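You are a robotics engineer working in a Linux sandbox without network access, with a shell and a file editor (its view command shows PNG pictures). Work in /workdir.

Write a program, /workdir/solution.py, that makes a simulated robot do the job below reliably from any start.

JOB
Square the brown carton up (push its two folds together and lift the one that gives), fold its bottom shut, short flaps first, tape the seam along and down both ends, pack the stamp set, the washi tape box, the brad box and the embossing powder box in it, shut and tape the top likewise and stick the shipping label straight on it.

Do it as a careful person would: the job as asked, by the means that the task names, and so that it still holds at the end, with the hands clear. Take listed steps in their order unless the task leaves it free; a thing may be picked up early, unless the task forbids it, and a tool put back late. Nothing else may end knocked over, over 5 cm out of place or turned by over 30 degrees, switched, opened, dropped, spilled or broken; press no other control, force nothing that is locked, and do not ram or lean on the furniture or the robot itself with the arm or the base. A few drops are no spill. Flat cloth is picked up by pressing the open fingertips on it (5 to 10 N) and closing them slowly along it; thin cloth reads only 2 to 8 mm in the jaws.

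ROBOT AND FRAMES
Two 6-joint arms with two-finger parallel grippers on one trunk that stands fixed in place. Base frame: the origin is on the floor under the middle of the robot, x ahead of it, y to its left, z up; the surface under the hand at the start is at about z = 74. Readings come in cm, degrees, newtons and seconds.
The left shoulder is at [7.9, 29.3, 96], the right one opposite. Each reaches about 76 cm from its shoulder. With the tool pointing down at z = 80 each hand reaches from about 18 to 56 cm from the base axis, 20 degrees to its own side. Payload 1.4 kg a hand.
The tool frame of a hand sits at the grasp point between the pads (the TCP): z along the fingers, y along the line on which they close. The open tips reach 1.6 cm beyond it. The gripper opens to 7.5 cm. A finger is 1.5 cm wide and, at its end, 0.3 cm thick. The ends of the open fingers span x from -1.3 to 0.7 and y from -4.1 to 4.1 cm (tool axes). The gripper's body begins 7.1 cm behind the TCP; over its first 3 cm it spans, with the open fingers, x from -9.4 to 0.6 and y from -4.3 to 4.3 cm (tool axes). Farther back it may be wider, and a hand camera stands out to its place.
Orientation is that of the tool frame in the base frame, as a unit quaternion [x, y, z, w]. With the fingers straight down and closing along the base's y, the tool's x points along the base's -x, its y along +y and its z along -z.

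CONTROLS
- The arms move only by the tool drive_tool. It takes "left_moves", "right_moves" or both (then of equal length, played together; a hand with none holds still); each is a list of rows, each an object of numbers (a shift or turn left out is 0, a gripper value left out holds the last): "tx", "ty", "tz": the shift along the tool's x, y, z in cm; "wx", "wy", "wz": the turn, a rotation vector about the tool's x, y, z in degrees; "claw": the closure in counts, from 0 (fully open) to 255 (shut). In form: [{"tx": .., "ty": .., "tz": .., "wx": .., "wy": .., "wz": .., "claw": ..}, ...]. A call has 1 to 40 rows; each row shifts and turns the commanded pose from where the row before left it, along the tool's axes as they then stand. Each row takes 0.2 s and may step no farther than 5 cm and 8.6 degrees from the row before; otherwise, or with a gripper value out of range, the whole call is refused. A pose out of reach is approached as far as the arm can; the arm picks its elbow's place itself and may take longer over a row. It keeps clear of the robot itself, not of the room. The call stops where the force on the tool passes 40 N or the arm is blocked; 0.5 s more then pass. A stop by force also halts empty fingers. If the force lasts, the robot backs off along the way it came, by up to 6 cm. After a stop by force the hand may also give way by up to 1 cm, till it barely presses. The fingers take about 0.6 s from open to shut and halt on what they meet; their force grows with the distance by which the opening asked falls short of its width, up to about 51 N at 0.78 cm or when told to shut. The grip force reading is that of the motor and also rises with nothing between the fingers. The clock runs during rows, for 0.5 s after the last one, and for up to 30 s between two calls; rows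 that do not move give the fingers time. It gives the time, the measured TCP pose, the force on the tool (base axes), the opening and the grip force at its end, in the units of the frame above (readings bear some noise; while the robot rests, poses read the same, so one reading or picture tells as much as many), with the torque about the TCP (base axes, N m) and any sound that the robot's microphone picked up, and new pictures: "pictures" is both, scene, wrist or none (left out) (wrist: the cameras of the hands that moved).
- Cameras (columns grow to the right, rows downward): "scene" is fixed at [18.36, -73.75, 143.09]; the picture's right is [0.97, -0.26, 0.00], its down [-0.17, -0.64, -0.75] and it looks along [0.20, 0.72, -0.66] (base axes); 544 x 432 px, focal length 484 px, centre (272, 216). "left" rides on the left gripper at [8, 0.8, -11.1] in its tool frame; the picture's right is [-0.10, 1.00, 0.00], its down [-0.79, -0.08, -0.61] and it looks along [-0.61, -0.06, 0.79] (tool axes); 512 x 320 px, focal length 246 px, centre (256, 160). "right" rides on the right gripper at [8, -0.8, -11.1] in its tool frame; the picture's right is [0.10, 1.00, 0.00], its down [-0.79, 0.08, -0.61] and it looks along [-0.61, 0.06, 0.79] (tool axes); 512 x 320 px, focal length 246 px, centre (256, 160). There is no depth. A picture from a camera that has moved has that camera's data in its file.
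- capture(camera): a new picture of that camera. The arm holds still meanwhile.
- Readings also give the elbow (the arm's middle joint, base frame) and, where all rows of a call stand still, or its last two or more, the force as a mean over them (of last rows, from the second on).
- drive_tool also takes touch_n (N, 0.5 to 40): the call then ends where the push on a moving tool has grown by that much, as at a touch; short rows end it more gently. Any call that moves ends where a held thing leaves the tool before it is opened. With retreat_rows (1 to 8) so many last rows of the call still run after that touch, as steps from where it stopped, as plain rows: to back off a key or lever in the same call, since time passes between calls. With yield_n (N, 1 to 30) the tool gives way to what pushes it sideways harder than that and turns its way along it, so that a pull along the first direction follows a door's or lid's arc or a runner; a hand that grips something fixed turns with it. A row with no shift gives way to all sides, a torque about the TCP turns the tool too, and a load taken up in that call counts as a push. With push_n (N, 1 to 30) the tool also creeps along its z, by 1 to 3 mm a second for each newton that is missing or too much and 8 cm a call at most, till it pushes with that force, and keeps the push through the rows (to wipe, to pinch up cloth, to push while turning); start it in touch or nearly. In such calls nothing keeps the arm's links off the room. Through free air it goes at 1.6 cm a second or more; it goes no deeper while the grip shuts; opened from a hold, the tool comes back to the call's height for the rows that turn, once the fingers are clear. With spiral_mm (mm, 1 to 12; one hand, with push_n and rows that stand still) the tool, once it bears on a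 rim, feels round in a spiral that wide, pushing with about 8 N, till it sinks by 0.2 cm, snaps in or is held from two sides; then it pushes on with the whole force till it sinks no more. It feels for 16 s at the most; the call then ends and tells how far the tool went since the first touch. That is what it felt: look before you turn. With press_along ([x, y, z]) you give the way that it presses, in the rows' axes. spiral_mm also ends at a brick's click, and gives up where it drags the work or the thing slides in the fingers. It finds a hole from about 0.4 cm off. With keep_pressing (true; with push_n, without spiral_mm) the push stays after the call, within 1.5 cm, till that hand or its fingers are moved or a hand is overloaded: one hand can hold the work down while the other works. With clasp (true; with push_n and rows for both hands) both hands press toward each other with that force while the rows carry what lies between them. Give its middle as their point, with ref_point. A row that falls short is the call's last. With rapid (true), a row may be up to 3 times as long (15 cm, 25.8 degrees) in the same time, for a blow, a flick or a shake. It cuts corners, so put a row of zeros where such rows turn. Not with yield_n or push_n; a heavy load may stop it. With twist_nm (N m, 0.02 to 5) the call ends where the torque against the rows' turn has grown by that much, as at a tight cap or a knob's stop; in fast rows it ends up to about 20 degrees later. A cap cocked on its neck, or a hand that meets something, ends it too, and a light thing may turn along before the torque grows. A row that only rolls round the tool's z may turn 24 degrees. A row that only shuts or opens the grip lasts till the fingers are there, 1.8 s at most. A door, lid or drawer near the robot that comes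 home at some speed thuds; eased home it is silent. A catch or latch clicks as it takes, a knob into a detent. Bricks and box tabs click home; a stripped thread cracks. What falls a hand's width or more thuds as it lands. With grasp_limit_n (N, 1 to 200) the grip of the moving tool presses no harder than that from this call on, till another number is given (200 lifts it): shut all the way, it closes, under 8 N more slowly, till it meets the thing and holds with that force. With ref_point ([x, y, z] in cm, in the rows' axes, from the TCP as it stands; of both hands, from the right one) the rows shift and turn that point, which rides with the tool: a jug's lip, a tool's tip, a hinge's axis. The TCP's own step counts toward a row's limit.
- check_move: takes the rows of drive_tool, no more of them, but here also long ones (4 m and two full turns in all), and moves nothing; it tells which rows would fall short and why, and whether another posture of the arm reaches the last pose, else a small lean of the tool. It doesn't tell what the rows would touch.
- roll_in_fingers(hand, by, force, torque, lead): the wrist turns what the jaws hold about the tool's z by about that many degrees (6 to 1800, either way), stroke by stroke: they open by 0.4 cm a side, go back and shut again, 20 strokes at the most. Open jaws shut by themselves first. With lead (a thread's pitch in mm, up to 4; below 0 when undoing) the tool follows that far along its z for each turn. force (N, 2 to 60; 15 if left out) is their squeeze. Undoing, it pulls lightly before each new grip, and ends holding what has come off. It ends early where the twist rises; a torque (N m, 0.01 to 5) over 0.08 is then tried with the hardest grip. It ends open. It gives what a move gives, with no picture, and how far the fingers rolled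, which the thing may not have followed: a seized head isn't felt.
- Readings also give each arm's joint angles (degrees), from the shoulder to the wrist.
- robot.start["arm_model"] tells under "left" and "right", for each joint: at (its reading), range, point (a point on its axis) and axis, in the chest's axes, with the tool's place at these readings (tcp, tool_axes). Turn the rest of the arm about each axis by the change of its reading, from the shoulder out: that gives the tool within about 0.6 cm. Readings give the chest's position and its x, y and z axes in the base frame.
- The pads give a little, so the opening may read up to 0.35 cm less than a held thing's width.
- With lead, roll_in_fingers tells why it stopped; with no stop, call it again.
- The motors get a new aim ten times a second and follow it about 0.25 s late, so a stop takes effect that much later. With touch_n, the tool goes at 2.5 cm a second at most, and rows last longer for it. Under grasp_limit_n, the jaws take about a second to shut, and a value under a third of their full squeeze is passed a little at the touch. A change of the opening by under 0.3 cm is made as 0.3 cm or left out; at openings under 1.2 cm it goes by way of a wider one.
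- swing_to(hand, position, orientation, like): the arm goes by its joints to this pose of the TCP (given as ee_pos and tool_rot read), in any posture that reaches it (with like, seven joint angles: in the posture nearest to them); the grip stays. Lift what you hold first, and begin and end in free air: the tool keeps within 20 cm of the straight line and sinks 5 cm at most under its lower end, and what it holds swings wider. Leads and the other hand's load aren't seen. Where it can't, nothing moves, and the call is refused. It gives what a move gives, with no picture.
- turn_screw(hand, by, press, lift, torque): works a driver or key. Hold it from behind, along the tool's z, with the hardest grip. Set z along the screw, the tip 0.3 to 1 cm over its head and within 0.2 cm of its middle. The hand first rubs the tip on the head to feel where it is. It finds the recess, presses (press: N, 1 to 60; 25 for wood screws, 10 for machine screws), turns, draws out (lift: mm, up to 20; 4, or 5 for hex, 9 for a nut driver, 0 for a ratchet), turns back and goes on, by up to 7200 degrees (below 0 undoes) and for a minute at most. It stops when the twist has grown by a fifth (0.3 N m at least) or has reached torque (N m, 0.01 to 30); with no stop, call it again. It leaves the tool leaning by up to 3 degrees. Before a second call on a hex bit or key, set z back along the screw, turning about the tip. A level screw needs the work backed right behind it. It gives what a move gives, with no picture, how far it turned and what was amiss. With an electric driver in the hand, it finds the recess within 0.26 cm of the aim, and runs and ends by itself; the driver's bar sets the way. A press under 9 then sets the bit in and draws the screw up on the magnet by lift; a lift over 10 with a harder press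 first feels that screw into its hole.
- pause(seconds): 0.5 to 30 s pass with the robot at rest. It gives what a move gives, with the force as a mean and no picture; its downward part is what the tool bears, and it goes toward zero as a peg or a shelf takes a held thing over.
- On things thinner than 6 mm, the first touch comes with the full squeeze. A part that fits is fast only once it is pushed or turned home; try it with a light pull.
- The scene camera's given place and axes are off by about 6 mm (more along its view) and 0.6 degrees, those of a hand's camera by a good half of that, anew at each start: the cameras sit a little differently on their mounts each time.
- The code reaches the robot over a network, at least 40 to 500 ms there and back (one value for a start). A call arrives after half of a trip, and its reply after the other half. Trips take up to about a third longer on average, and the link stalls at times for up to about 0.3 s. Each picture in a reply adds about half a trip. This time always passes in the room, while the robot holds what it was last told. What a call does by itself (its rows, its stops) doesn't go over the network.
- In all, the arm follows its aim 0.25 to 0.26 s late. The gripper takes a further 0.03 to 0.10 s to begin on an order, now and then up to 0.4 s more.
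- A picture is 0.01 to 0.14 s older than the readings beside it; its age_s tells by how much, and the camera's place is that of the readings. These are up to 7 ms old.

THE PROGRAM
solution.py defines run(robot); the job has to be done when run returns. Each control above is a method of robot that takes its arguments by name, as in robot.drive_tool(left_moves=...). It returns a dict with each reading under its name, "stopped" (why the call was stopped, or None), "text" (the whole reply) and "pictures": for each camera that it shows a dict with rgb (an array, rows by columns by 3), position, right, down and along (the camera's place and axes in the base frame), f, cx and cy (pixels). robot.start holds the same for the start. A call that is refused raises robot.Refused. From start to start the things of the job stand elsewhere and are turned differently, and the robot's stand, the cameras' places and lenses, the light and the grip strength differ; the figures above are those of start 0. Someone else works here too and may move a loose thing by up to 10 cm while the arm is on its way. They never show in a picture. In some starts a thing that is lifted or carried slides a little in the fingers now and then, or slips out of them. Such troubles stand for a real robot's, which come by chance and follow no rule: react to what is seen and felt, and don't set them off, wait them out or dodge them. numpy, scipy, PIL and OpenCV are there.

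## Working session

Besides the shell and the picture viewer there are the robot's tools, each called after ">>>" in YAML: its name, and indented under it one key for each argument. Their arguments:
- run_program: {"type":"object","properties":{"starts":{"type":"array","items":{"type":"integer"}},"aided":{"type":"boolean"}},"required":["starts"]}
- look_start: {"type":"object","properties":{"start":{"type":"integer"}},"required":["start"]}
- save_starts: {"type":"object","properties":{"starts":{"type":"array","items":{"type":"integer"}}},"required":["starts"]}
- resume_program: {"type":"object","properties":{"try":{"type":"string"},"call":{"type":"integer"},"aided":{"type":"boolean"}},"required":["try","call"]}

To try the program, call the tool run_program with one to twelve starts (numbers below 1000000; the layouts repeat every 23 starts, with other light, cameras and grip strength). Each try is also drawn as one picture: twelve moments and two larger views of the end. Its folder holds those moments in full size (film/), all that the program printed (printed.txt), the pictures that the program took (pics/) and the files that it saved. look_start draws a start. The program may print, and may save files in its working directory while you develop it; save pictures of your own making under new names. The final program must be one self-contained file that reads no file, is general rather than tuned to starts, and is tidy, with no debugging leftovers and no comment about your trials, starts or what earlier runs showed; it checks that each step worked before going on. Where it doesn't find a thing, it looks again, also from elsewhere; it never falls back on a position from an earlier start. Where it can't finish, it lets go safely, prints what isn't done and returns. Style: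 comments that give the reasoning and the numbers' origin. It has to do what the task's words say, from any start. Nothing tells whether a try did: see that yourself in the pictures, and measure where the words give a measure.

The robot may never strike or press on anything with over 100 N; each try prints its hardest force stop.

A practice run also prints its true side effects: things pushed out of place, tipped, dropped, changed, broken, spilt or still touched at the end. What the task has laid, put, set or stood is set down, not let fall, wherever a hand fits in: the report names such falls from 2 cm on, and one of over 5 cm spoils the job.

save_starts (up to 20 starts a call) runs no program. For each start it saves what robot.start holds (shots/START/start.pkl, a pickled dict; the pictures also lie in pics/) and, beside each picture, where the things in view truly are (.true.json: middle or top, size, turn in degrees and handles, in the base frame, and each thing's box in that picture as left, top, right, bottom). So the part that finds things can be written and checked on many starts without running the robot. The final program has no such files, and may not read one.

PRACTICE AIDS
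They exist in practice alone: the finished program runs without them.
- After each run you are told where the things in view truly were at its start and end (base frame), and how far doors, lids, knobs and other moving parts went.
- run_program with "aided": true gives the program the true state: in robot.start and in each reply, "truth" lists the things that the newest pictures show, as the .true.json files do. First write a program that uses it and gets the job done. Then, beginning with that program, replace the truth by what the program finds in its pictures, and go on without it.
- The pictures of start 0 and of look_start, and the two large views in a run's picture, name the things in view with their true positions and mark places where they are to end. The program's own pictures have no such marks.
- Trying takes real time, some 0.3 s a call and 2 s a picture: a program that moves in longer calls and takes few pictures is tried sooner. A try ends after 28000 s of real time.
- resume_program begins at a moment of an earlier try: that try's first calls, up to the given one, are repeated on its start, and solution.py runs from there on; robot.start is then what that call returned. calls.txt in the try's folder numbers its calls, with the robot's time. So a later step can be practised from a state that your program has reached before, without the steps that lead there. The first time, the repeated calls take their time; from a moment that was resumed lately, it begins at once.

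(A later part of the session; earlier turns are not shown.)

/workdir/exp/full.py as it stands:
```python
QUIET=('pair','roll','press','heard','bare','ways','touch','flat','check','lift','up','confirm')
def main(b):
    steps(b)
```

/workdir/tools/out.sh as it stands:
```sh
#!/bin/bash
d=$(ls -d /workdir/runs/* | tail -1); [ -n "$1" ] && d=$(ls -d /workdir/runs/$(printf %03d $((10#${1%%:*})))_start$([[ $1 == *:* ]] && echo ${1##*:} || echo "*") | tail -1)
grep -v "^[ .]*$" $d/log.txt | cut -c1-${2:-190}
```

>>> run_program:
  starts: [13,2,5,15]
  aided: true

```text
start 13: the program ran to its end; ended at 968 s after 451 calls; force stops 0; side effects: order box back bottom is still touched; order box front bottom is still touched; tape gun is still touched; picture: runs/087_start13/film.png
truly, at the start (base frame, cm): brown carton middle [36.8, -6.3, 74.2], turned -91.0 degrees; stamp set middle [31.6, 10.8, 75.5], turned -42.0 degrees; brown carton inside top [32.6, -6.2, 81.3], turned -91.0 degrees; washi tape box middle [28.4, 20.3, 75.9], turned 1.0 degrees; brad box middle [46.5, 8.0, 75.2], turned 86.0 degrees; embossing powder box middle [46.3, 18.0, 75.7], turned 12.0 degrees; shipping label middle [56.2, 17.2, 81.5], turned -87.0 degrees; brown carton left bottom flap middle [28.9, -3.1, 74.8], turned to 0.0 degrees (shut 90.0, open 0.0); brown carton front bottom flap middle [28.4, -6.1, 74.2], turned to 0.0 degrees (shut 90.0, open 0.0); brown carton back bottom flap middle [28.1, -20.1, 75.1], turned to 0.0 degrees (shut 90.0, open 0.0); brown carton left wall middle [36.9, -3.3, 74.8], turned to 2.0 degrees (shut 90.0, open 0.0); brown carton right bottom flap middle [28.4, -23.1, 74.4], turned to -0.0 degrees (shut 90.0, open 0.0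); brown carton back wall middle [36.5, -20.3, 75.1], turned to 178.0 degrees (shut 90.0, open 0.0); brown carton right wall middle [36.4, -23.3, 74.4], turned to 2.0 degrees (shut 90.0, open 0.0); brown carton left top flap middle [44.9, -3.5, 74.8], turned to 0.0 degrees (shut 90.0, open 0.0); brown carton front top flap middle [45.2, -6.5, 74.2], turned to 0.0 degrees (shut 90.0, open 0.0)
truly, at the end (base frame, cm): brown carton middle [39.2, -22.7, 85.9], turned -54.0 degrees; brown carton inside top [45.0, -18.5, 90.1], turned -54.0 degrees; washi tape box middle [28.4, 20.3, 75.9], turned 1.0 degrees; shipping label middle [56.2, 17.2, 81.5], turned -87.0 degrees; brown carton left bottom flap middle [41.1, -13.2, 89.9], turned to 96.3 degrees (shut 90.0, open 0.0); brown carton front bottom flap middle [42.1, -20.6, 90.7], turned to 90.7 degrees (shut 90.0, open 0.0); brown carton left wall middle [39.0, -10.3, 85.9], turned to 89.1 degrees (shut 90.0, open 0.0); brown carton back bottom flap middle [48.0, -16.5, 90.7], turned to 90.6 degrees (shut 90.0, open 0.0); red tape gun middle [56.4, -36.6, 96.9], turned 125.0 degrees; brown carton back wall middle [50.9, -14.4, 85.9], turned to 90.9 degrees (shut 90.0, open 0.0); brown carton right bottom flap middle [49.0, -23.9, 89.7], turned to 99.5 degrees (shut 90.0, open 0.0); brown carton front top flap middle [39.1, -22.8, 77.5], turned to -2.0 degrees (shut 90.0, open 0.0); brown carton right wall middle [51.1, -26.8, 85.9], turned to 89.1 degrees (shut 90.0, open 0.0); brown carton right top flap middle [51.0, -26.8, 77.9], turned to -0.0 degrees (shut 90.0, open 0.0); carton leaflet middle [70.8, -12.6, 87.3], turned -89.0 degrees; label feeder middle [58.8, 17.3, 77.7], turned -87.0 degrees
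truly, parts that move: brown carton left bottom flap turns from 90 (shut) to 0 (open) degrees: 0 at the start, 0 to 158 on the way, 96.3 at the end; brown carton front bottom flap turns from 90 (shut) to 0 (open) degrees: 0 at the start, -3.5 to 90.8 on the way, 90.7 at the end; brown carton back bottom flap turns from 90 (shut) to 0 (open) degrees: 0 at the start, -5.7 to 90.9 on the way, 90.6 at the end; brown carton left wall turns from 90 (shut) to 0 (open) degrees: 2 at the start, 2 to 135 on the way, 89.1 at the end; brown carton right bottom flap turns from 90 (shut) to 0 (open) degrees: -0 at the start, -0 to 164 on the way, 99.5 at the end; brown carton back wall turns from 90 (shut) to 0 (open) degrees: 178 at the start, 45 to 178 on the way, 90.9 at the end; brown carton right wall turns from 90 (shut) to 0 (open) degrees: 2 at the start, 2 to 135 on the way, 89.1 at the end; brown carton left top flap turns from 90 (shut) to 0 (open) degrees: 0 at the start, 0 to 0.3 on the way, 0.2 at the end
recover in taped1 # 309
recover in taped1 # 353
recover in taped1 # 401
FAILED 5 up
    raise Trouble("the tape does not take")
<run_path>.Trouble: the tape does not take

start 2: the program ran to its end; ended at 1572 s after 777 calls; force stops 0; side effects: order brads is still touched; picture: runs/087_start2/film.png
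truly, at the start (base frame, cm): stamp set middle [29.1, 4.6, 75.5], turned 161.0 degrees; brown carton inside top [25.3, -15.5, 81.3], turned -68.0 degrees; washi tape box middle [23.1, 16.6, 75.9], turned -5.0 degrees; brad box middle [41.5, 8.3, 75.2], turned -69.0 degrees; embossing powder box middle [49.5, -10.8, 75.7], turned -55.0 degrees; shipping label middle [53.1, 12.2, 81.5], turned -93.0 degrees; brown carton back wall middle [34.5, -26.9, 75.1], turned to 178.0 degrees (shut 90.0, open 0.0); brown carton back top flap middle [42.2, -23.7, 75.1], turned to 0.0 degrees (shut 90.0, open 0.0); brown carton back bottom flap middle [26.7, -30.1, 75.1], turned to 0.0 degrees (shut 90.0, open 0.0); brown carton left wall middle [28.0, -11.1, 74.8], turned to 2.0 degrees (shut 90.0, open 0.0); brown carton front top flap middle [36.9, -10.7, 74.2], turned to 0.0 degrees (shut 90.0, open 0.0); brown carton left top flap middle [35.4, -8.1, 74.8], turned to 0.0 degrees (shut 90.0, open 0.0); brown carton front bottom flap middle [21.4, -17.1, 74.2], turned to 0.0 degrees (shut 90.0, open 0.0); brown carton left bottom flap middle [20.6, -14.2, 74.8], turned to 0.0 degrees (shut 90.0, open 0.0); red tape gun middle [37.4, -46.9, 76.9], turned 10.0 degrees; carton leaflet middle [65.8, -18.4, 87.3], turned -91.0 degrees
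truly, at the end (base frame, cm): brown carton middle [44.2, -25.1, 79.0], turned -67.0 degrees; stamp set middle [44.1, -31.5, 76.2], turned -67.0 degrees; brown carton inside top [37.6, -27.9, 74.8], turned -67.0 degrees; washi tape box middle [34.2, -28.1, 76.5], turned 117.0 degrees; brad box middle [39.3, -31.7, 93.2], turned -69.0 degrees; embossing powder box middle [44.5, -2.6, 75.7], turned -56.0 degrees; shipping label middle [53.1, 12.2, 81.5], turned -93.0 degrees; brown carton back top flap middle [31.2, -30.9, 87.4], turned to 0.5 degrees (shut 90.0, open 0.0); brown carton right top flap middle [42.3, -38.8, 86.6], turned to -26.6 degrees (shut 90.0, open 0.0); brown carton front top flap middle [44.3, -25.0, 87.4], turned to -1.3 degrees (shut 90.0, open 0.0); brown carton right wall middle [41.6, -37.4, 79.0], turned to 88.7 degrees (shut 90.0, open 0.0); brown carton back wall middle [31.1, -30.9, 79.0], turned to 91.3 degrees (shut 90.0, open 0.0); brown carton left top flap middle [33.1, -17.3, 86.7], turned to -23.6 degrees (shut 90.0, open 0.0); brown carton right bottom flap middle [40.2, -34.1, 74.6], turned to 89.8 degrees (shut 90.0, open 0.0); brown carton back bottom flap middle [34.4, -29.5, 74.2], turned to 89.8 degrees (shut 90.0, open 0.0); brown carton left wall middle [33.7, -18.6, 79.0], turned to 88.7 degrees (shut 90.0, open 0.0)
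truly, parts that move: brown carton back wall turns from 90 (shut) to 0 (open) degrees: 178 at the start, 45 to 178 on the way, 91.3 at the end; brown carton back top flap turns from 90 (shut) to 0 (open) degrees: 0 at the start, 0 to 1.3 on the way, 0.5 at the end; brown carton back bottom flap turns from 90 (shut) to 0 (open) degrees: 0 at the start, -3.1 to 90.8 on the way, 89.8 at the end; brown carton left wall turns from 90 (shut) to 0 (open) degrees: 2 at the start, 2 to 135 on the way, 88.7 at the end; brown carton front top flap turns from 90 (shut) to 0 (open) degrees: 0 at the start, -9.1 to 2.6 on the way, -1.3 at the end; brown carton left top flap turns from 90 (shut) to 0 (open) degrees: 0 at the start, -51.8 to 0 on the way, -23.6 at the end; brown carton front bottom flap turns from 90 (shut) to 0 (open) degrees: 0 at the start, -2.3 to 90.6 on the way, 90.2 at the end; brown carton left bottom flap turns from 90 (shut) to 0 (open) degrees: 0 at the start, 0 to 156.7 on the way, 89.9 at the end
recover in up # 161
recover in brad  # 614
recover in brad  # 670
recover in brad  # 722
FAILED 11 "the %s does not go down" % thing.name)
<run_path>.Trouble: the brad box does not go down

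start 5: the program ran to its end; ended at 717 s after 420 calls; force stops 1, the hardest at 40 N; side effects: tape gun was pushed out of place; picture: runs/087_start5/film.png
truly, at the start (base frame, cm): brown carton middle [42.5, -20.8, 74.2], turned -90.0 degrees; stamp set middle [40.9, -5.5, 75.5], turned 5.0 degrees; brown carton inside top [38.3, -20.8, 81.3], turned -90.0 degrees; washi tape box middle [37.2, 6.5, 75.9], turned 82.0 degrees; brad box middle [60.1, -11.7, 75.2], turned 122.0 degrees; embossing powder box middle [51.8, 6.2, 75.7], turned 171.0 degrees; shipping label middle [61.0, 1.2, 81.5], turned -90.0 degrees; brown carton back bottom flap middle [34.1, -34.7, 75.1], turned to 0.0 degrees (shut 90.0, open 0.0); brown carton back wall middle [42.5, -34.7, 75.1], turned to 178.0 degrees (shut 90.0, open 0.0); brown carton front bottom flap middle [34.1, -20.8, 74.2], turned to 0.0 degrees (shut 90.0, open 0.0); brown carton left bottom flap middle [34.5, -17.7, 74.8], turned to 0.0 degrees (shut 90.0, open 0.0); brown carton left wall middle [42.5, -17.7, 74.8], turned to 2.0 degrees (shut 90.0, open 0.0); brown carton back top flap middle [50.9, -34.7, 75.1], turned to 0.0 degrees (shut 90.0, open 0.0); brown carton front top flap middle [50.9, -20.8, 74.2], turned to 0.0 degrees (shut 90.0, open 0.0); brown carton left top flap middle [50.5, -17.7, 74.8], turned to 0.0 degrees (shut 90.0, open 0.0); red tape gun middle [47.4, -56.9, 76.9], turned 10.0 degrees
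truly, at the end (base frame, cm): brown carton middle [36.3, -20.7, 74.2], turned -93.0 degrees; stamp set middle [40.9, -5.5, 75.5], turned 5.0 degrees; brown carton inside top [32.1, -20.5, 81.3], turned -93.0 degrees; washi tape box middle [37.2, 6.5, 75.9], turned 82.0 degrees; brad box middle [60.1, -11.7, 75.2], turned 122.0 degrees; embossing powder box middle [51.8, 6.2, 75.7], turned 171.0 degrees; shipping label middle [61.0, 1.2, 81.5], turned -90.0 degrees; brown carton left wall middle [36.4, -17.7, 74.8], turned to 2.0 degrees (shut 90.0, open 0.0); brown carton right wall middle [35.3, -37.7, 74.4], turned to 2.0 degrees (shut 90.0, open 0.0); brown carton left bottom flap middle [28.5, -17.2, 74.8], turned to 0.0 degrees (shut 90.0, open 0.0); brown carton back wall middle [35.5, -34.7, 75.1], turned to 178.0 degrees (shut 90.0, open 0.0); brown carton right bottom flap middle [27.3, -37.2, 74.4], turned to 0.0 degrees (shut 90.0, open 0.0); brown carton front bottom flap middle [27.9, -20.2, 74.2], turned to 0.1 degrees (shut 90.0, open 0.0); brown carton left top flap middle [44.4, -18.1, 74.8], turned to 0.0 degrees (shut 90.0, open 0.0); brown carton back top flap middle [43.8, -35.1, 75.1], turned to 0.0 degrees (shut 90.0, open 0.0); brown carton back bottom flap middle [27.1, -34.2, 75.1], turned to 0.0 degrees (shut 90.0, open 0.0)
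truly, parts that move: brown carton back bottom flap turns from 90 (shut) to 0 (open) degrees: 0 at the start, 0 to 0 on the way, 0 at the end; brown carton back wall turns from 90 (shut) to 0 (open) degrees: 178 at the start, 178 to 178 on the way, 178 at the end; brown carton front bottom flap turns from 90 (shut) to 0 (open) degrees: 0 at the start, 0 to 0.1 on the way, 0.1 at the end; brown carton left bottom flap turns from 90 (shut) to 0 (open) degrees: 0 at the start, 0 to 0 on the way, 0 at the end; brown carton left wall turns from 90 (shut) to 0 (open) degrees: 2 at the start, 2 to 2 on the way, 2 at the end; brown carton back top flap turns from 90 (shut) to 0 (open) degrees: 0 at the start, 0 to 0 on the way, 0 at the end; brown carton front top flap turns from 90 (shut) to 0 (open) degrees: 0 at the start, 0 to 0.1 on the way, 0 at the end; brown carton left top flap turns from 90 (shut) to 0 (open) degrees: 0 at the start, 0 to 0 on the way, 0 at the end
recover in square # 173
recover in square # 279
recover in square # 384
FAILED 2 t 40 N (the readings are from after the stop); the commanded pose is now the measured one

start 15: the program ran to its end; ended at 733 s after 366 calls; force stops 0; side effects: order box back bottom is still touched; tape gun is still touched; picture: runs/087_start15/film.png
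truly, at the start (base frame, cm): brown carton middle [47.5, -0.7, 74.2], turned -90.0 degrees; stamp set middle [43.6, 15.5, 75.5], turned 111.0 degrees; brown carton inside top [43.3, -0.7, 81.3], turned -90.0 degrees; washi tape box middle [35.9, 25.4, 75.9], turned 179.0 degrees; brad box middle [66.9, 7.2, 75.2], turned 60.0 degrees; embossing powder box middle [46.1, 27.5, 75.7], turned 161.0 degrees; shipping label middle [66.0, 21.3, 81.5], turned -90.0 degrees; brown carton back bottom flap middle [39.1, -14.7, 75.1], turned to 0.0 degrees (shut 90.0, open 0.0); brown carton front bottom flap middle [39.1, -0.7, 74.2], turned to 0.0 degrees (shut 90.0, open 0.0); brown carton back wall middle [47.5, -14.7, 75.1], turned to 178.0 degrees (shut 90.0, open 0.0); brown carton left bottom flap middle [39.5, 2.3, 74.8], turned to 0.0 degrees (shut 90.0, open 0.0); brown carton left wall middle [47.5, 2.3, 74.8], turned to 2.0 degrees (shut 90.0, open 0.0); brown carton back top flap middle [55.9, -14.7, 75.1], turned to 0.0 degrees (shut 90.0, open 0.0); brown carton front top flap middle [55.9, -0.7, 74.2], turned to 0.0 degrees (shut 90.0, open 0.0); brown carton left top flap middle [55.5, 2.3, 74.8], turned to 0.0 degrees (shut 90.0, open 0.0); red tape gun middle [52.4, -36.8, 76.9], turned 10.0 degrees
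truly, at the end (base frame, cm): stamp set middle [43.6, 15.5, 75.5], turned 111.0 degrees; brown carton inside top [45.8, -18.3, 90.1], turned -53.0 degrees; washi tape box middle [35.9, 25.4, 75.9], turned 179.0 degrees; brad box middle [66.9, 7.2, 75.2], turned 60.0 degrees; embossing powder box middle [46.1, 27.5, 75.7], turned 161.0 degrees; shipping label middle [66.0, 21.3, 81.5], turned -90.0 degrees; brown carton left bottom flap middle [41.9, -13.0, 90.0], turned to 95.7 degrees (shut 90.0, open 0.0); red tape gun middle [34.2, -0.7, 99.9], turned -55.0 degrees; brown carton back bottom flap middle [48.8, -16.2, 90.7], turned to 90.8 degrees (shut 90.0, open 0.0); brown carton left wall middle [39.8, -10.2, 85.9], turned to 89.2 degrees (shut 90.0, open 0.0); brown carton back wall middle [51.7, -14.1, 85.9], turned to 90.8 degrees (shut 90.0, open 0.0); brown carton front bottom flap middle [43.0, -20.4, 90.7], turned to 90.7 degrees (shut 90.0, open 0.0); brown carton left top flap middle [39.8, -10.2, 77.9], turned to -0.0 degrees (shut 90.0, open 0.0); brown carton back top flap middle [51.5, -14.2, 77.5], turned to 2.5 degrees (shut 90.0, open 0.0); carton leaflet middle [81.9, -7.7, 87.3], turned -90.0 degrees; label feeder middle [68.6, 21.3, 77.7], turned -90.0 degrees
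truly, parts that move: brown carton back bottom flap turns from 90 (shut) to 0 (open) degrees: 0 at the start, -3.6 to 90.8 on the way, 90.8 at the end; brown carton front bottom flap turns from 90 (shut) to 0 (open) degrees: 0 at the start, -2.5 to 90.8 on the way, 90.7 at the end; brown carton back wall turns from 90 (shut) to 0 (open) degrees: 178 at the start, 45 to 178 on the way, 90.8 at the end; brown carton left bottom flap turns from 90 (shut) to 0 (open) degrees: 0 at the start, 0 to 157.1 on the way, 95.7 at the end; brown carton left wall turns from 90 (shut) to 0 (open) degrees: 2 at the start, 2 to 135 on the way, 89.2 at the end; brown carton back top flap turns from 90 (shut) to 0 (open) degrees: 0 at the start, 0 to 3.2 on the way, 2.5 at the end; brown carton front top flap turns from 90 (shut) to 0 (open) degrees: 0 at the start, -3.1 to 2 on the way, -1 at the end; brown carton left top flap turns from 90 (shut) to 0 (open) degrees: 0 at the start, 0 to 0 on the way, -0 at the end
recover in taped1 # 298
recover in taped1 # 361
recover in taped1 # 362
FAILED 5 (reply["stopped"] or "a pose is out of reach")
<run_path>.Stopped: a pose is out of reach
```

```bash
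cd /workdir; tools/out.sh 87:13 170 | sed -n '5,200p'
```

```text
   real 15 s cpu 0 MARK staged 69 t 143.0
#74 watch C(36.5,-13.6,-1.3 s2) 0.37 [0.0 0.0 0.0 0.0] true(36.6,-13.3,74.6,-1.4) s2 b:0/-0/0/0 t:0/-0/0/0
#87 over [0.0 2.7 -2.9] [0.2 -1.8 1.1] true(36.5,-5.8,86.6,-3.0) s135 b:0/-0/0/0 t:0/-0/0/0
#95 watch C(36.2,-6.5,-2.4 s92) 0.42 [0.0 0.0 0.0 0.0] true(36.0,-6.4,81.4,-2.0) s92 b:0/-0/0/0 t:0/-0/0/0
   real 48 s cpu 22 MARK square 95 t 201.1
#95 bring -0.29 C(40.0,-14.0,-5.0 s92) 2.5 
#103 clamp 20.6 ((38 15) (38 15)) [-0.1 -0.1 -0.0] [-0.2 0.0 -0.3] 
#104 carried true(40.0,-13.6,82.3,-5.9) s92 b:0/-0/0/0 t:0/-0/0/0
#105 carried true(40.0,-13.7,81.4,-5.6) s92 b:0/-0/0/0 t:0/-0/0/0
#112 watch C(40.1,-14.0,-5.9 s92) 0.43 [0.0 0.0 0.0 0.0] true(40.0,-13.7,81.4,-5.6) s92 b:0/-0/0/0 t:0/-0/0/0
#122 clamp 20.7 ((38 45) (47 65)) [0.1 0.0 -0.1] [-0.2 0.1 -0.2] 
#123 carried true(30.8,-12.6,87.7,-6.2) s90 b:0/-0/0/0 t:0/-0/0/0
#124 carried true(39.7,-13.8,85.9,-6.2) s90 b:0/-0/0/0 t:0/-0/0/0
#131 watch C(39.8,-14.0,-6.6 s92) 0.46 [0.0 0.0 0.0 0.0] true(39.8,-13.8,85.9,-6.2) s90 b:0/-0/0/0 t:0/-0/0/1
   real 69 s cpu 25 MARK up 131 t 289.5
#131 bring -36.4 C(40.0,-14.0,15.0 s92) 2.5 
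#138 clamp 20.6 ((38 15) (38 15)) [-0.1 -0.1 0.0] [-0.1 0.0 -0.5] 
#139 carried true(40.1,-13.6,86.8,15.4) s90 b:0/-0/0/0 t:0/-0/0/1
#140 carried true(40.0,-13.7,85.9,16.2) s89 b:0/-0/0/0 t:0/-0/0/1
#147 watch C(40.2,-13.7,16.3 s89) 0.43 [0.0 0.0 0.0 0.0] true(40.0,-13.6,85.9,16.3) s89 b:0/-0/0/0 t:0/-0/0/1
#147 flaps [-3.0 0.0 0.0 0.0] true(40.0,-13.6,85.9,16.3) s89 b:0/-0/0/0 t:0/-0/0/1
#202 watch C(39.8,-13.8,18.8 s89) 0.4 [-3.0 54.0 0.0 54.0] true(39.7,-13.7,85.9,18.9) s87 b:55/52/-2/-2 t:0/-0/1/1
#202 flaps [-3.0 57.0 0.0 54.0] true(39.7,-13.7,85.9,18.9) s87 b:55/52/-2/-2 t:0/-0/1/1
#209 shorts [-0.1 0.3 0.2] [-0.1 -0.7 -0.1] true(39.6,-13.6,85.9,19.2) s88 b:156/159/-2/-2 t:0/-0/1/1
#217 watch C(39.3,-13.6,21.3 s90) 0.39 [-3.0 88.0 0.0 88.0] true(39.2,-13.2,85.9,21.4) s89 b:96/100/-1/-1 t:0/-0/1/1
#217 flaps [-3.0 99.0 0.0 102.0] true(39.2,-13.2,85.9,21.4) s89 b:96/100/-1/-1 t:0/-0/1/1
#260 watch C(39.2,-13.2,22.6 s90) 0.36 [54.0 99.0 54.0 102.0] true(39.2,-13.1,85.9,22.4) s88 b:96/100/53/53 t:0/-0/0/1
#260 flaps [51.0 99.0 54.0 102.0] true(39.2,-13.1,85.9,22.4) s88 b:96/100/53/53 t:0/-0/0/1
   real 185 s cpu 58 MARK shut1 260 t 553.1
#260 bring -1.7 C(44.0,-18.0,35.0 s90) 2.1 
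#270 clamp 21.1 ((38 15) (30 45)) [-0.1 0.2 -0.3] [0.0 -0.1 -0.3] 
#271 carried true(43.9,-17.8,86.8,34.6) s90 b:96/100/53/53 t:0/-0/0/1
#272 carried true(43.8,-17.8,85.9,34.2) s90 b:96/100/53/53 t:0/-0/0/1
#279 watch C(43.9,-18.2,34.1 s90) 0.4 [51.0 99.0 54.0 102.0] true(43.8,-17.9,85.9,34.0) s90 b:96/100/53/53 t:0/-0/0/1
#288 seize tape  2.2 [-0.1 -0.0 -0.1] 
#296 watch C(43.8,-18.0,34.3 s90) 0.4 [51.0 99.0 54.0 102.0] true(43.8,-17.9,85.9,34.0) s90 b:96/100/53/53 t:0/-0/0/1
#296 gun 3.1 2.1 3 lateral error 1.41
Trying again: the tape does not take
#325 watch C(44.3,-18.4,35.1 s90) 0.4 [54.0 99.0 54.0 102.0] true(44.2,-18.1,85.9,35.2) s89 b:96/100/53/54 t:0/-0/0/1
#333 seize tape  2.2 [0.0 -0.1 -0.1] 
#341 watch C(44.4,-18.2,35.0 s90) 0.34 [54.0 99.0 54.0 102.0] true(44.2,-18.1,85.9,35.2) s89 b:96/100/53/54 t:0/-0/0/1
#341 gun -0.38 1.9 3 lateral error -0.16
Trying again: the tape does not take
#369 watch C(44.7,-19.1,35.9 s90) 0.46 [54.0 99.0 54.0 102.0] true(44.6,-18.8,85.9,36.0) s89 b:96/100/53/54 t:0/-0/0/1
#380 seize tape  2.2 [-0.1 -0.2 0.0] 
#388 watch C(44.6,-18.9,35.6 s90) 0.33 [54.0 99.0 54.0 102.0] true(44.6,-18.8,85.9,36.0) s89 b:96/100/53/54 t:0/-0/0/1
#388 gun -0.25 2.0 3 lateral error -0.25
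Trying again: the tape does not take
#417 watch C(44.6,-19.0,36.2 s90) 0.45 [54.0 99.0 54.0 102.0] true(44.7,-18.9,85.9,36.2) s89 b:96/100/53/54 t:0/-0/0/1
#426 seize tape  2.2 [0.2 0.1 0.0] 
#434 watch C(45.0,-19.0,36.3 s90) 0.35 [54.0 99.0 54.0 102.0] true(44.7,-18.9,85.9,36.2) s89 b:96/100/53/54 t:0/-0/0/1
#434 gun 0.38 1.9 3 lateral error 0.11
 ~~~~^^^
  File "solution.py", line 2559, in main
    steps(b)
    ~~~~~^^^
  File "solution.py", line 2555, in steps
    t=time.time(); c=time.process_time(); b.retry(step,TIMES); b.done+=1; print('   real %.0f s cpu %.0f'%(time.time()-t,time.process_time()-c),end=' '); b.robot.mark(nam
                                          ~~~~~~~^^^^^^^^^^^^
  File "solution.py", line 2419, in retry
    return step()
  File "solution.py", line 2061, in tape
    self.lay_strip()
    ~~~~~~~~~~~~~~^^
  File "solution.py", line 2021, in lay_strip
    top = self.roll_up()
  File "solution.py", line 1961, in roll_up
    raise Trouble("the tape does not take")
<run_path>.Trouble: the tape does not take
```

```bash
cd /workdir && tools/out.sh 87:15 230 | grep -A100 "MARK shut1" | head -50; echo; tools/out.sh 87:5 170 | head -50
```

```text
   real 183 s cpu 59 MARK shut1 239 t 473.7
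#239 bring -1.0 C(44.0,-18.0,35.0 s90) 2.9 
#247 clamp 20.8 ((38 15) (38 60)) [-0.2 0.0 0.0] [-0.1 -0.1 -0.4] 
#248 carried true(44.6,-17.9,87.0,34.6) s90 b:95/98/53/53 t:-0/-0/-0/1
#249 carried true(44.4,-17.6,85.9,34.0) s90 b:95/98/53/53 t:-0/-0/-0/2
#256 watch C(43.7,-17.7,34.0 s90) 0.43 [51.0 96.0 54.0 93.0] true(44.5,-17.7,85.9,34.2) s90 b:95/98/53/53 t:-0/-0/-0/2
#277 seize tape  2.2 [0.2 -0.0 0.1] 
#285 watch C(43.6,-17.8,33.6 s90) 0.43 [51.0 96.0 54.0 93.0] true(44.5,-17.7,85.9,34.2) s90 b:95/98/53/53 t:-0/-0/-0/2
#285 gun -0.88 2.5 3 lateral error -0.21
Trying again: the tape does not take
#313 watch C(44.3,-17.5,33.7 s90) 0.38 [54.0 96.0 54.0 93.0] true(44.9,-17.4,85.9,34.0) s89 b:95/98/53/53 t:-0/-0/-1/2
#324 seize tape  2.2 [0.4 -0.2 -0.0] 
#332 watch C(44.3,-17.5,33.4 s90) 0.39 [54.0 96.0 54.0 93.0] true(44.9,-17.4,85.9,34.0) s89 b:95/98/53/53 t:-0/-0/-1/2
#332 gun 0.88 2.3 3 lateral error 0.04
   >>#342 ['heard: rip']
   >>#343 ['heard: rip']
   >>#344 ['heard: rip']
   >>#347 ['heard: rip']
   >>#348 ['heard: rip']
   >>#349 ['heard: rip']
   >>#353 ['heard: rip']
   >>#354 ['heard: rip']
   >>#355 ['heard: rip']
   >>#356 ['heard: rip']
   >>#359 ['heard: rip']
   >>#360 ['heard: rip']
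   >>#361 ['right hand out of reach, approached as far as the arm can: row 7 (row 7: the arm would meet the other arm; short by 0.4 cm and 2.0 degrees)']
Trying again: a pose is out of reach
   >>#362 ['right hand out of reach, approached as far as the arm can: row 1 (row 1: the arm would meet the other arm; short by 2.8 cm and 4.0 degrees)']
Trying again: a pose is out of reach
   >>#363 ['right hand out of reach, approached as far as the arm can: row 1 (row 1: the arm would meet the other arm; short by 2.5 cm and 4.0 degrees)']
 line 2416, in retry
    self.recover()
    ~~~~~~~~~~~~^^
  File "solution.py", line 2532, in recover
    Job.recover(s)
    ~~~~~~~~~~~^^^
  File "solution.py", line 1273, in recover
    self.move({arm: Aim(*arm.pose(), O) for arm in self.arms})
    ~~~~~~~~~^^^^^^^^^^^^^^^^^^^^^^^^^^^^^^^^^^^^^^^^^^^^^^^^^
  File "solution.py", line 384, in move
    self.send(commands, claws, **options)
    ~~~~~~~~~^^^^^^^^^^^^^^^^^^^^^^^^^^^^
  File "solution.py", line 348, in send
    self.play(poses, claws, **options)
    ~~~~~~~~~^^^^^^^^^^^^^^^^^^^^^^^^^
  File "solution.py", line 368, in play
    raise Stopped(reply["stopped"] or "a pose is out of reach")
<run_path>.Stopped: a pose is out of reach

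#53 leaflet [68.5 -27.8 74.0] -0.14 0.53 
   real 75 s cpu 23 MARK seen 53 t 97.1
#56 stage [48.1 -57.2 9.9] [48.4 -63.8 19.9] 3.1 
#61 seize tape  2.2 [0.1 -0.1 0.2] 
   real 15 s cpu 0 MARK staged 67 t 133.7
#72 watch C(43.2,-27.9,0.2 s2) 0.46 [0.0 0.0 0.0 0.0] true(42.5,-27.8,74.6,-0.0) s2 b:0/-0/0/0 t:0/-0/0/0
#88 watch C(37.8,-27.7,-2.0 s2) 0.41 [0.0 0.0 0.0 0.0] true(39.9,-27.7,74.6,14.4) s2 b:0/-0/0/0 t:0/-0/0/0
#101 watch C(37.6,-27.8,-1.5 s2) 0.38 [0.0 0.0 0.0 0.0] true(39.8,-27.8,74.6,15.3) s2 b:0/-0/0/0 t:0/-0/0/0
#117 watch C(37.4,-27.8,-1.5 s2) 0.39 [0.0 0.0 0.0 0.0] true(39.7,-27.8,74.6,15.6) s2 b:0/-0/0/0 t:0/-0/0/0
#132 watch C(37.2,-27.9,-2.1 s2) 0.43 [0.0 0.0 0.0 0.0] true(39.6,-27.8,74.6,15.8) s2 b:0/-0/0/0 t:0/-0/0/0
#148 watch C(37.0,-27.8,-3.2 s2) 0.36 [0.0 0.0 0.0 0.0] true(39.6,-27.8,74.6,15.8) s2 b:0/-0/0/0 t:0/-0/0/0
#164 watch C(37.1,-27.9,-3.4 s2) 0.41 [0.0 0.0 0.0 0.0] true(39.7,-27.8,74.6,15.6) s2 b:0/-0/0/0 t:0/-0/0/0
Trying again: the carton does not stay square
#180 watch C(36.9,-28.0,-3.3 s2) 0.4 [0.0 0.0 0.0 0.0] true(39.6,-27.8,74.6,16.1) s2 b:0/-0/0/0 t:0/-0/0/0
#196 watch C(37.0,-27.7,-2.9 s2) 0.38 [0.0 0.0 0.0 0.0] true(39.6,-27.8,74.6,16.1) s2 b:0/-0/0/0 t:0/-0/0/0
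#211 watch C(36.8,-27.9,-3.2 s2) 0.42 [0.0 0.0 0.0 0.0] true(39.6,-27.8,74.6,16.1) s2 b:0/-0/0/0 t:0/-0/0/0
#226 watch C(36.8,-27.9,-3.6 s2) 0.41 [0.0 0.0 0.0 0.0] true(39.6,-27.8,74.6,15.8) s2 b:0/-0/0/0 t:0/-0/0/0
#240 watch C(37.0,-27.8,-3.6 s2) 0.42 [0.0 0.0 0.0 0.0] true(39.6,-27.8,74.6,15.8) s2 b:0/-0/0/0 t:0/-0/0/0
#255 watch C(37.1,-27.6,-4.0 s2) 0.32 [0.0 0.0 0.0 0.0] true(39.6,-27.8,74.6,15.8) s2 b:0/-0/0/0 t:0/-0/0/0
#269 watch C(37.0,-27.9,-3.2 s2) 0.44 [0.0 0.0 0.0 0.0] true(36.1,-27.7,74.6,-3.4) s2 b:0/0/0/0 t:0/-0/0/0
Trying again: the carton does not stay square
#286 watch C(36.8,-27.9,-3.6 s2) 0.39 [0.0 0.0 0.0 0.0] true(36.1,-27.7,74.6,-3.4) s2 b:0/0/0/0 t:0/-0/0/0
#301 watch C(36.7,-28.0,-3.1 s2) 0.42 [0.0 0.0 0.0 0.0] true(36.1,-27.7,74.6,-3.4) s2 b:0/0/0/0 t:0/-0/0/0
#315 watch C(36.9,-27.8,-3.6 s2) 0.41 [0.0 0.0 0.0 0.0] true(36.1,-27.7,74.6,-3.4) s2 b:0/0/0/0 t:0/-0/0/0
#330 watch C(36.9,-27.6,-4.4 s2) 0.44 [0.0 0.0 0.0 0.0] true(36.1,-27.7,74.6,-3.7) s2 b:0/0/0/0 t:0/-0/0/0
#344 watch C(36.8,-27.8,-4.1 s2) 0.36 [0.0 0.0 0.0 0.0] true(36.1,-27.7,74.6,-3.7) s2 b:0/0/0/0 t:0/-0/0/0
#359 watch C(36.7,-27.9,-4.6 s2) 0.37 [0.0 0.0 0.0 0.0] true(36.1,-27.7,74.6,-3.7) s2 b:0/0/0/0 t:0/-0/0/0
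#374 watch C(36.9,-27.6,-3.9 s2) 0.28 [0.0 0.0 0.0 0.0] true(36.0,-27.7,74.6,-3.1) s2 b:0/0/0/0 t:0/-0/0/0
Trying again: the carton does not stay square
#391 watch C(36.7,-27.9,-3.6 s2) 0.46 [0.0 0.0 0.0 0.0] true(36.0,-27.7,74.6,-2.9) s2 b:0/0/0/0 t:0/-0/0/0
#407 watch C(36.7,-27.9,-2.8 s2) 0.38 [0.0 0.0 0.0 0.0] true(36.0,-27.7,74.6,-2.6) s2 b:0/0/0/0 t:0/-0/0/0
   >>#417 ['stopped in row 4 (left hand): the force on the tool passed its limit at 40 N (the readings are from after the stop); the commanded pose is now the measured on
", line 1443, in square
    self.move(self.both(aim, (2, 5, 0, 0, 4), (2, 15, 0, 0, 4)), step=0.4)
    ~~~~~~~~~^^^^^^^^^^^^^^^^^^^^^^^^^^^^^^^^^^^^^^^^^^^^^^^^^^^^^^^^^^^^^
  File "solution.py", line 384, in move
    self.send(commands, claws, **options)
    ~~~~~~~~~^^^^^^^^^^^^^^^^^^^^^^^^^^^^
  File "solution.py", line 348, in send
    self.play(poses, claws, **options)
    ~~~~~~~~~^^^^^^^^^^^^^^^^^^^^^^^^^
  File "solution.py", line 368, in play
    raise Stopped(reply["stopped"] or "a pose is out of reach")
<run_path>.Stopped: stopped in row 4 (left hand): the force on the tool passed its limit at 40 N (the readings are from after the stop); the commanded pose is now the mea
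```

```bash
cd /workdir && ls && wc -l src/* exp/common.py exp/full.py
```

```text
bak
exp
old
pics
runs
shots
solution.py
src
start0
tools
v
   162 src/a_kin.py
   142 src/arm0.py
   329 src/b_arm.py
   135 src/c_things.py
   295 src/d_see.py
    81 src/dev.py
   382 src/e_bench.py
   430 src/f_carton.py
   334 src/g_tape.py
   294 src/h_pack.py
    71 src/i_job.py
   119 src/kin.py
    43 exp/common.py
     3 exp/full.py
  2820 total
```

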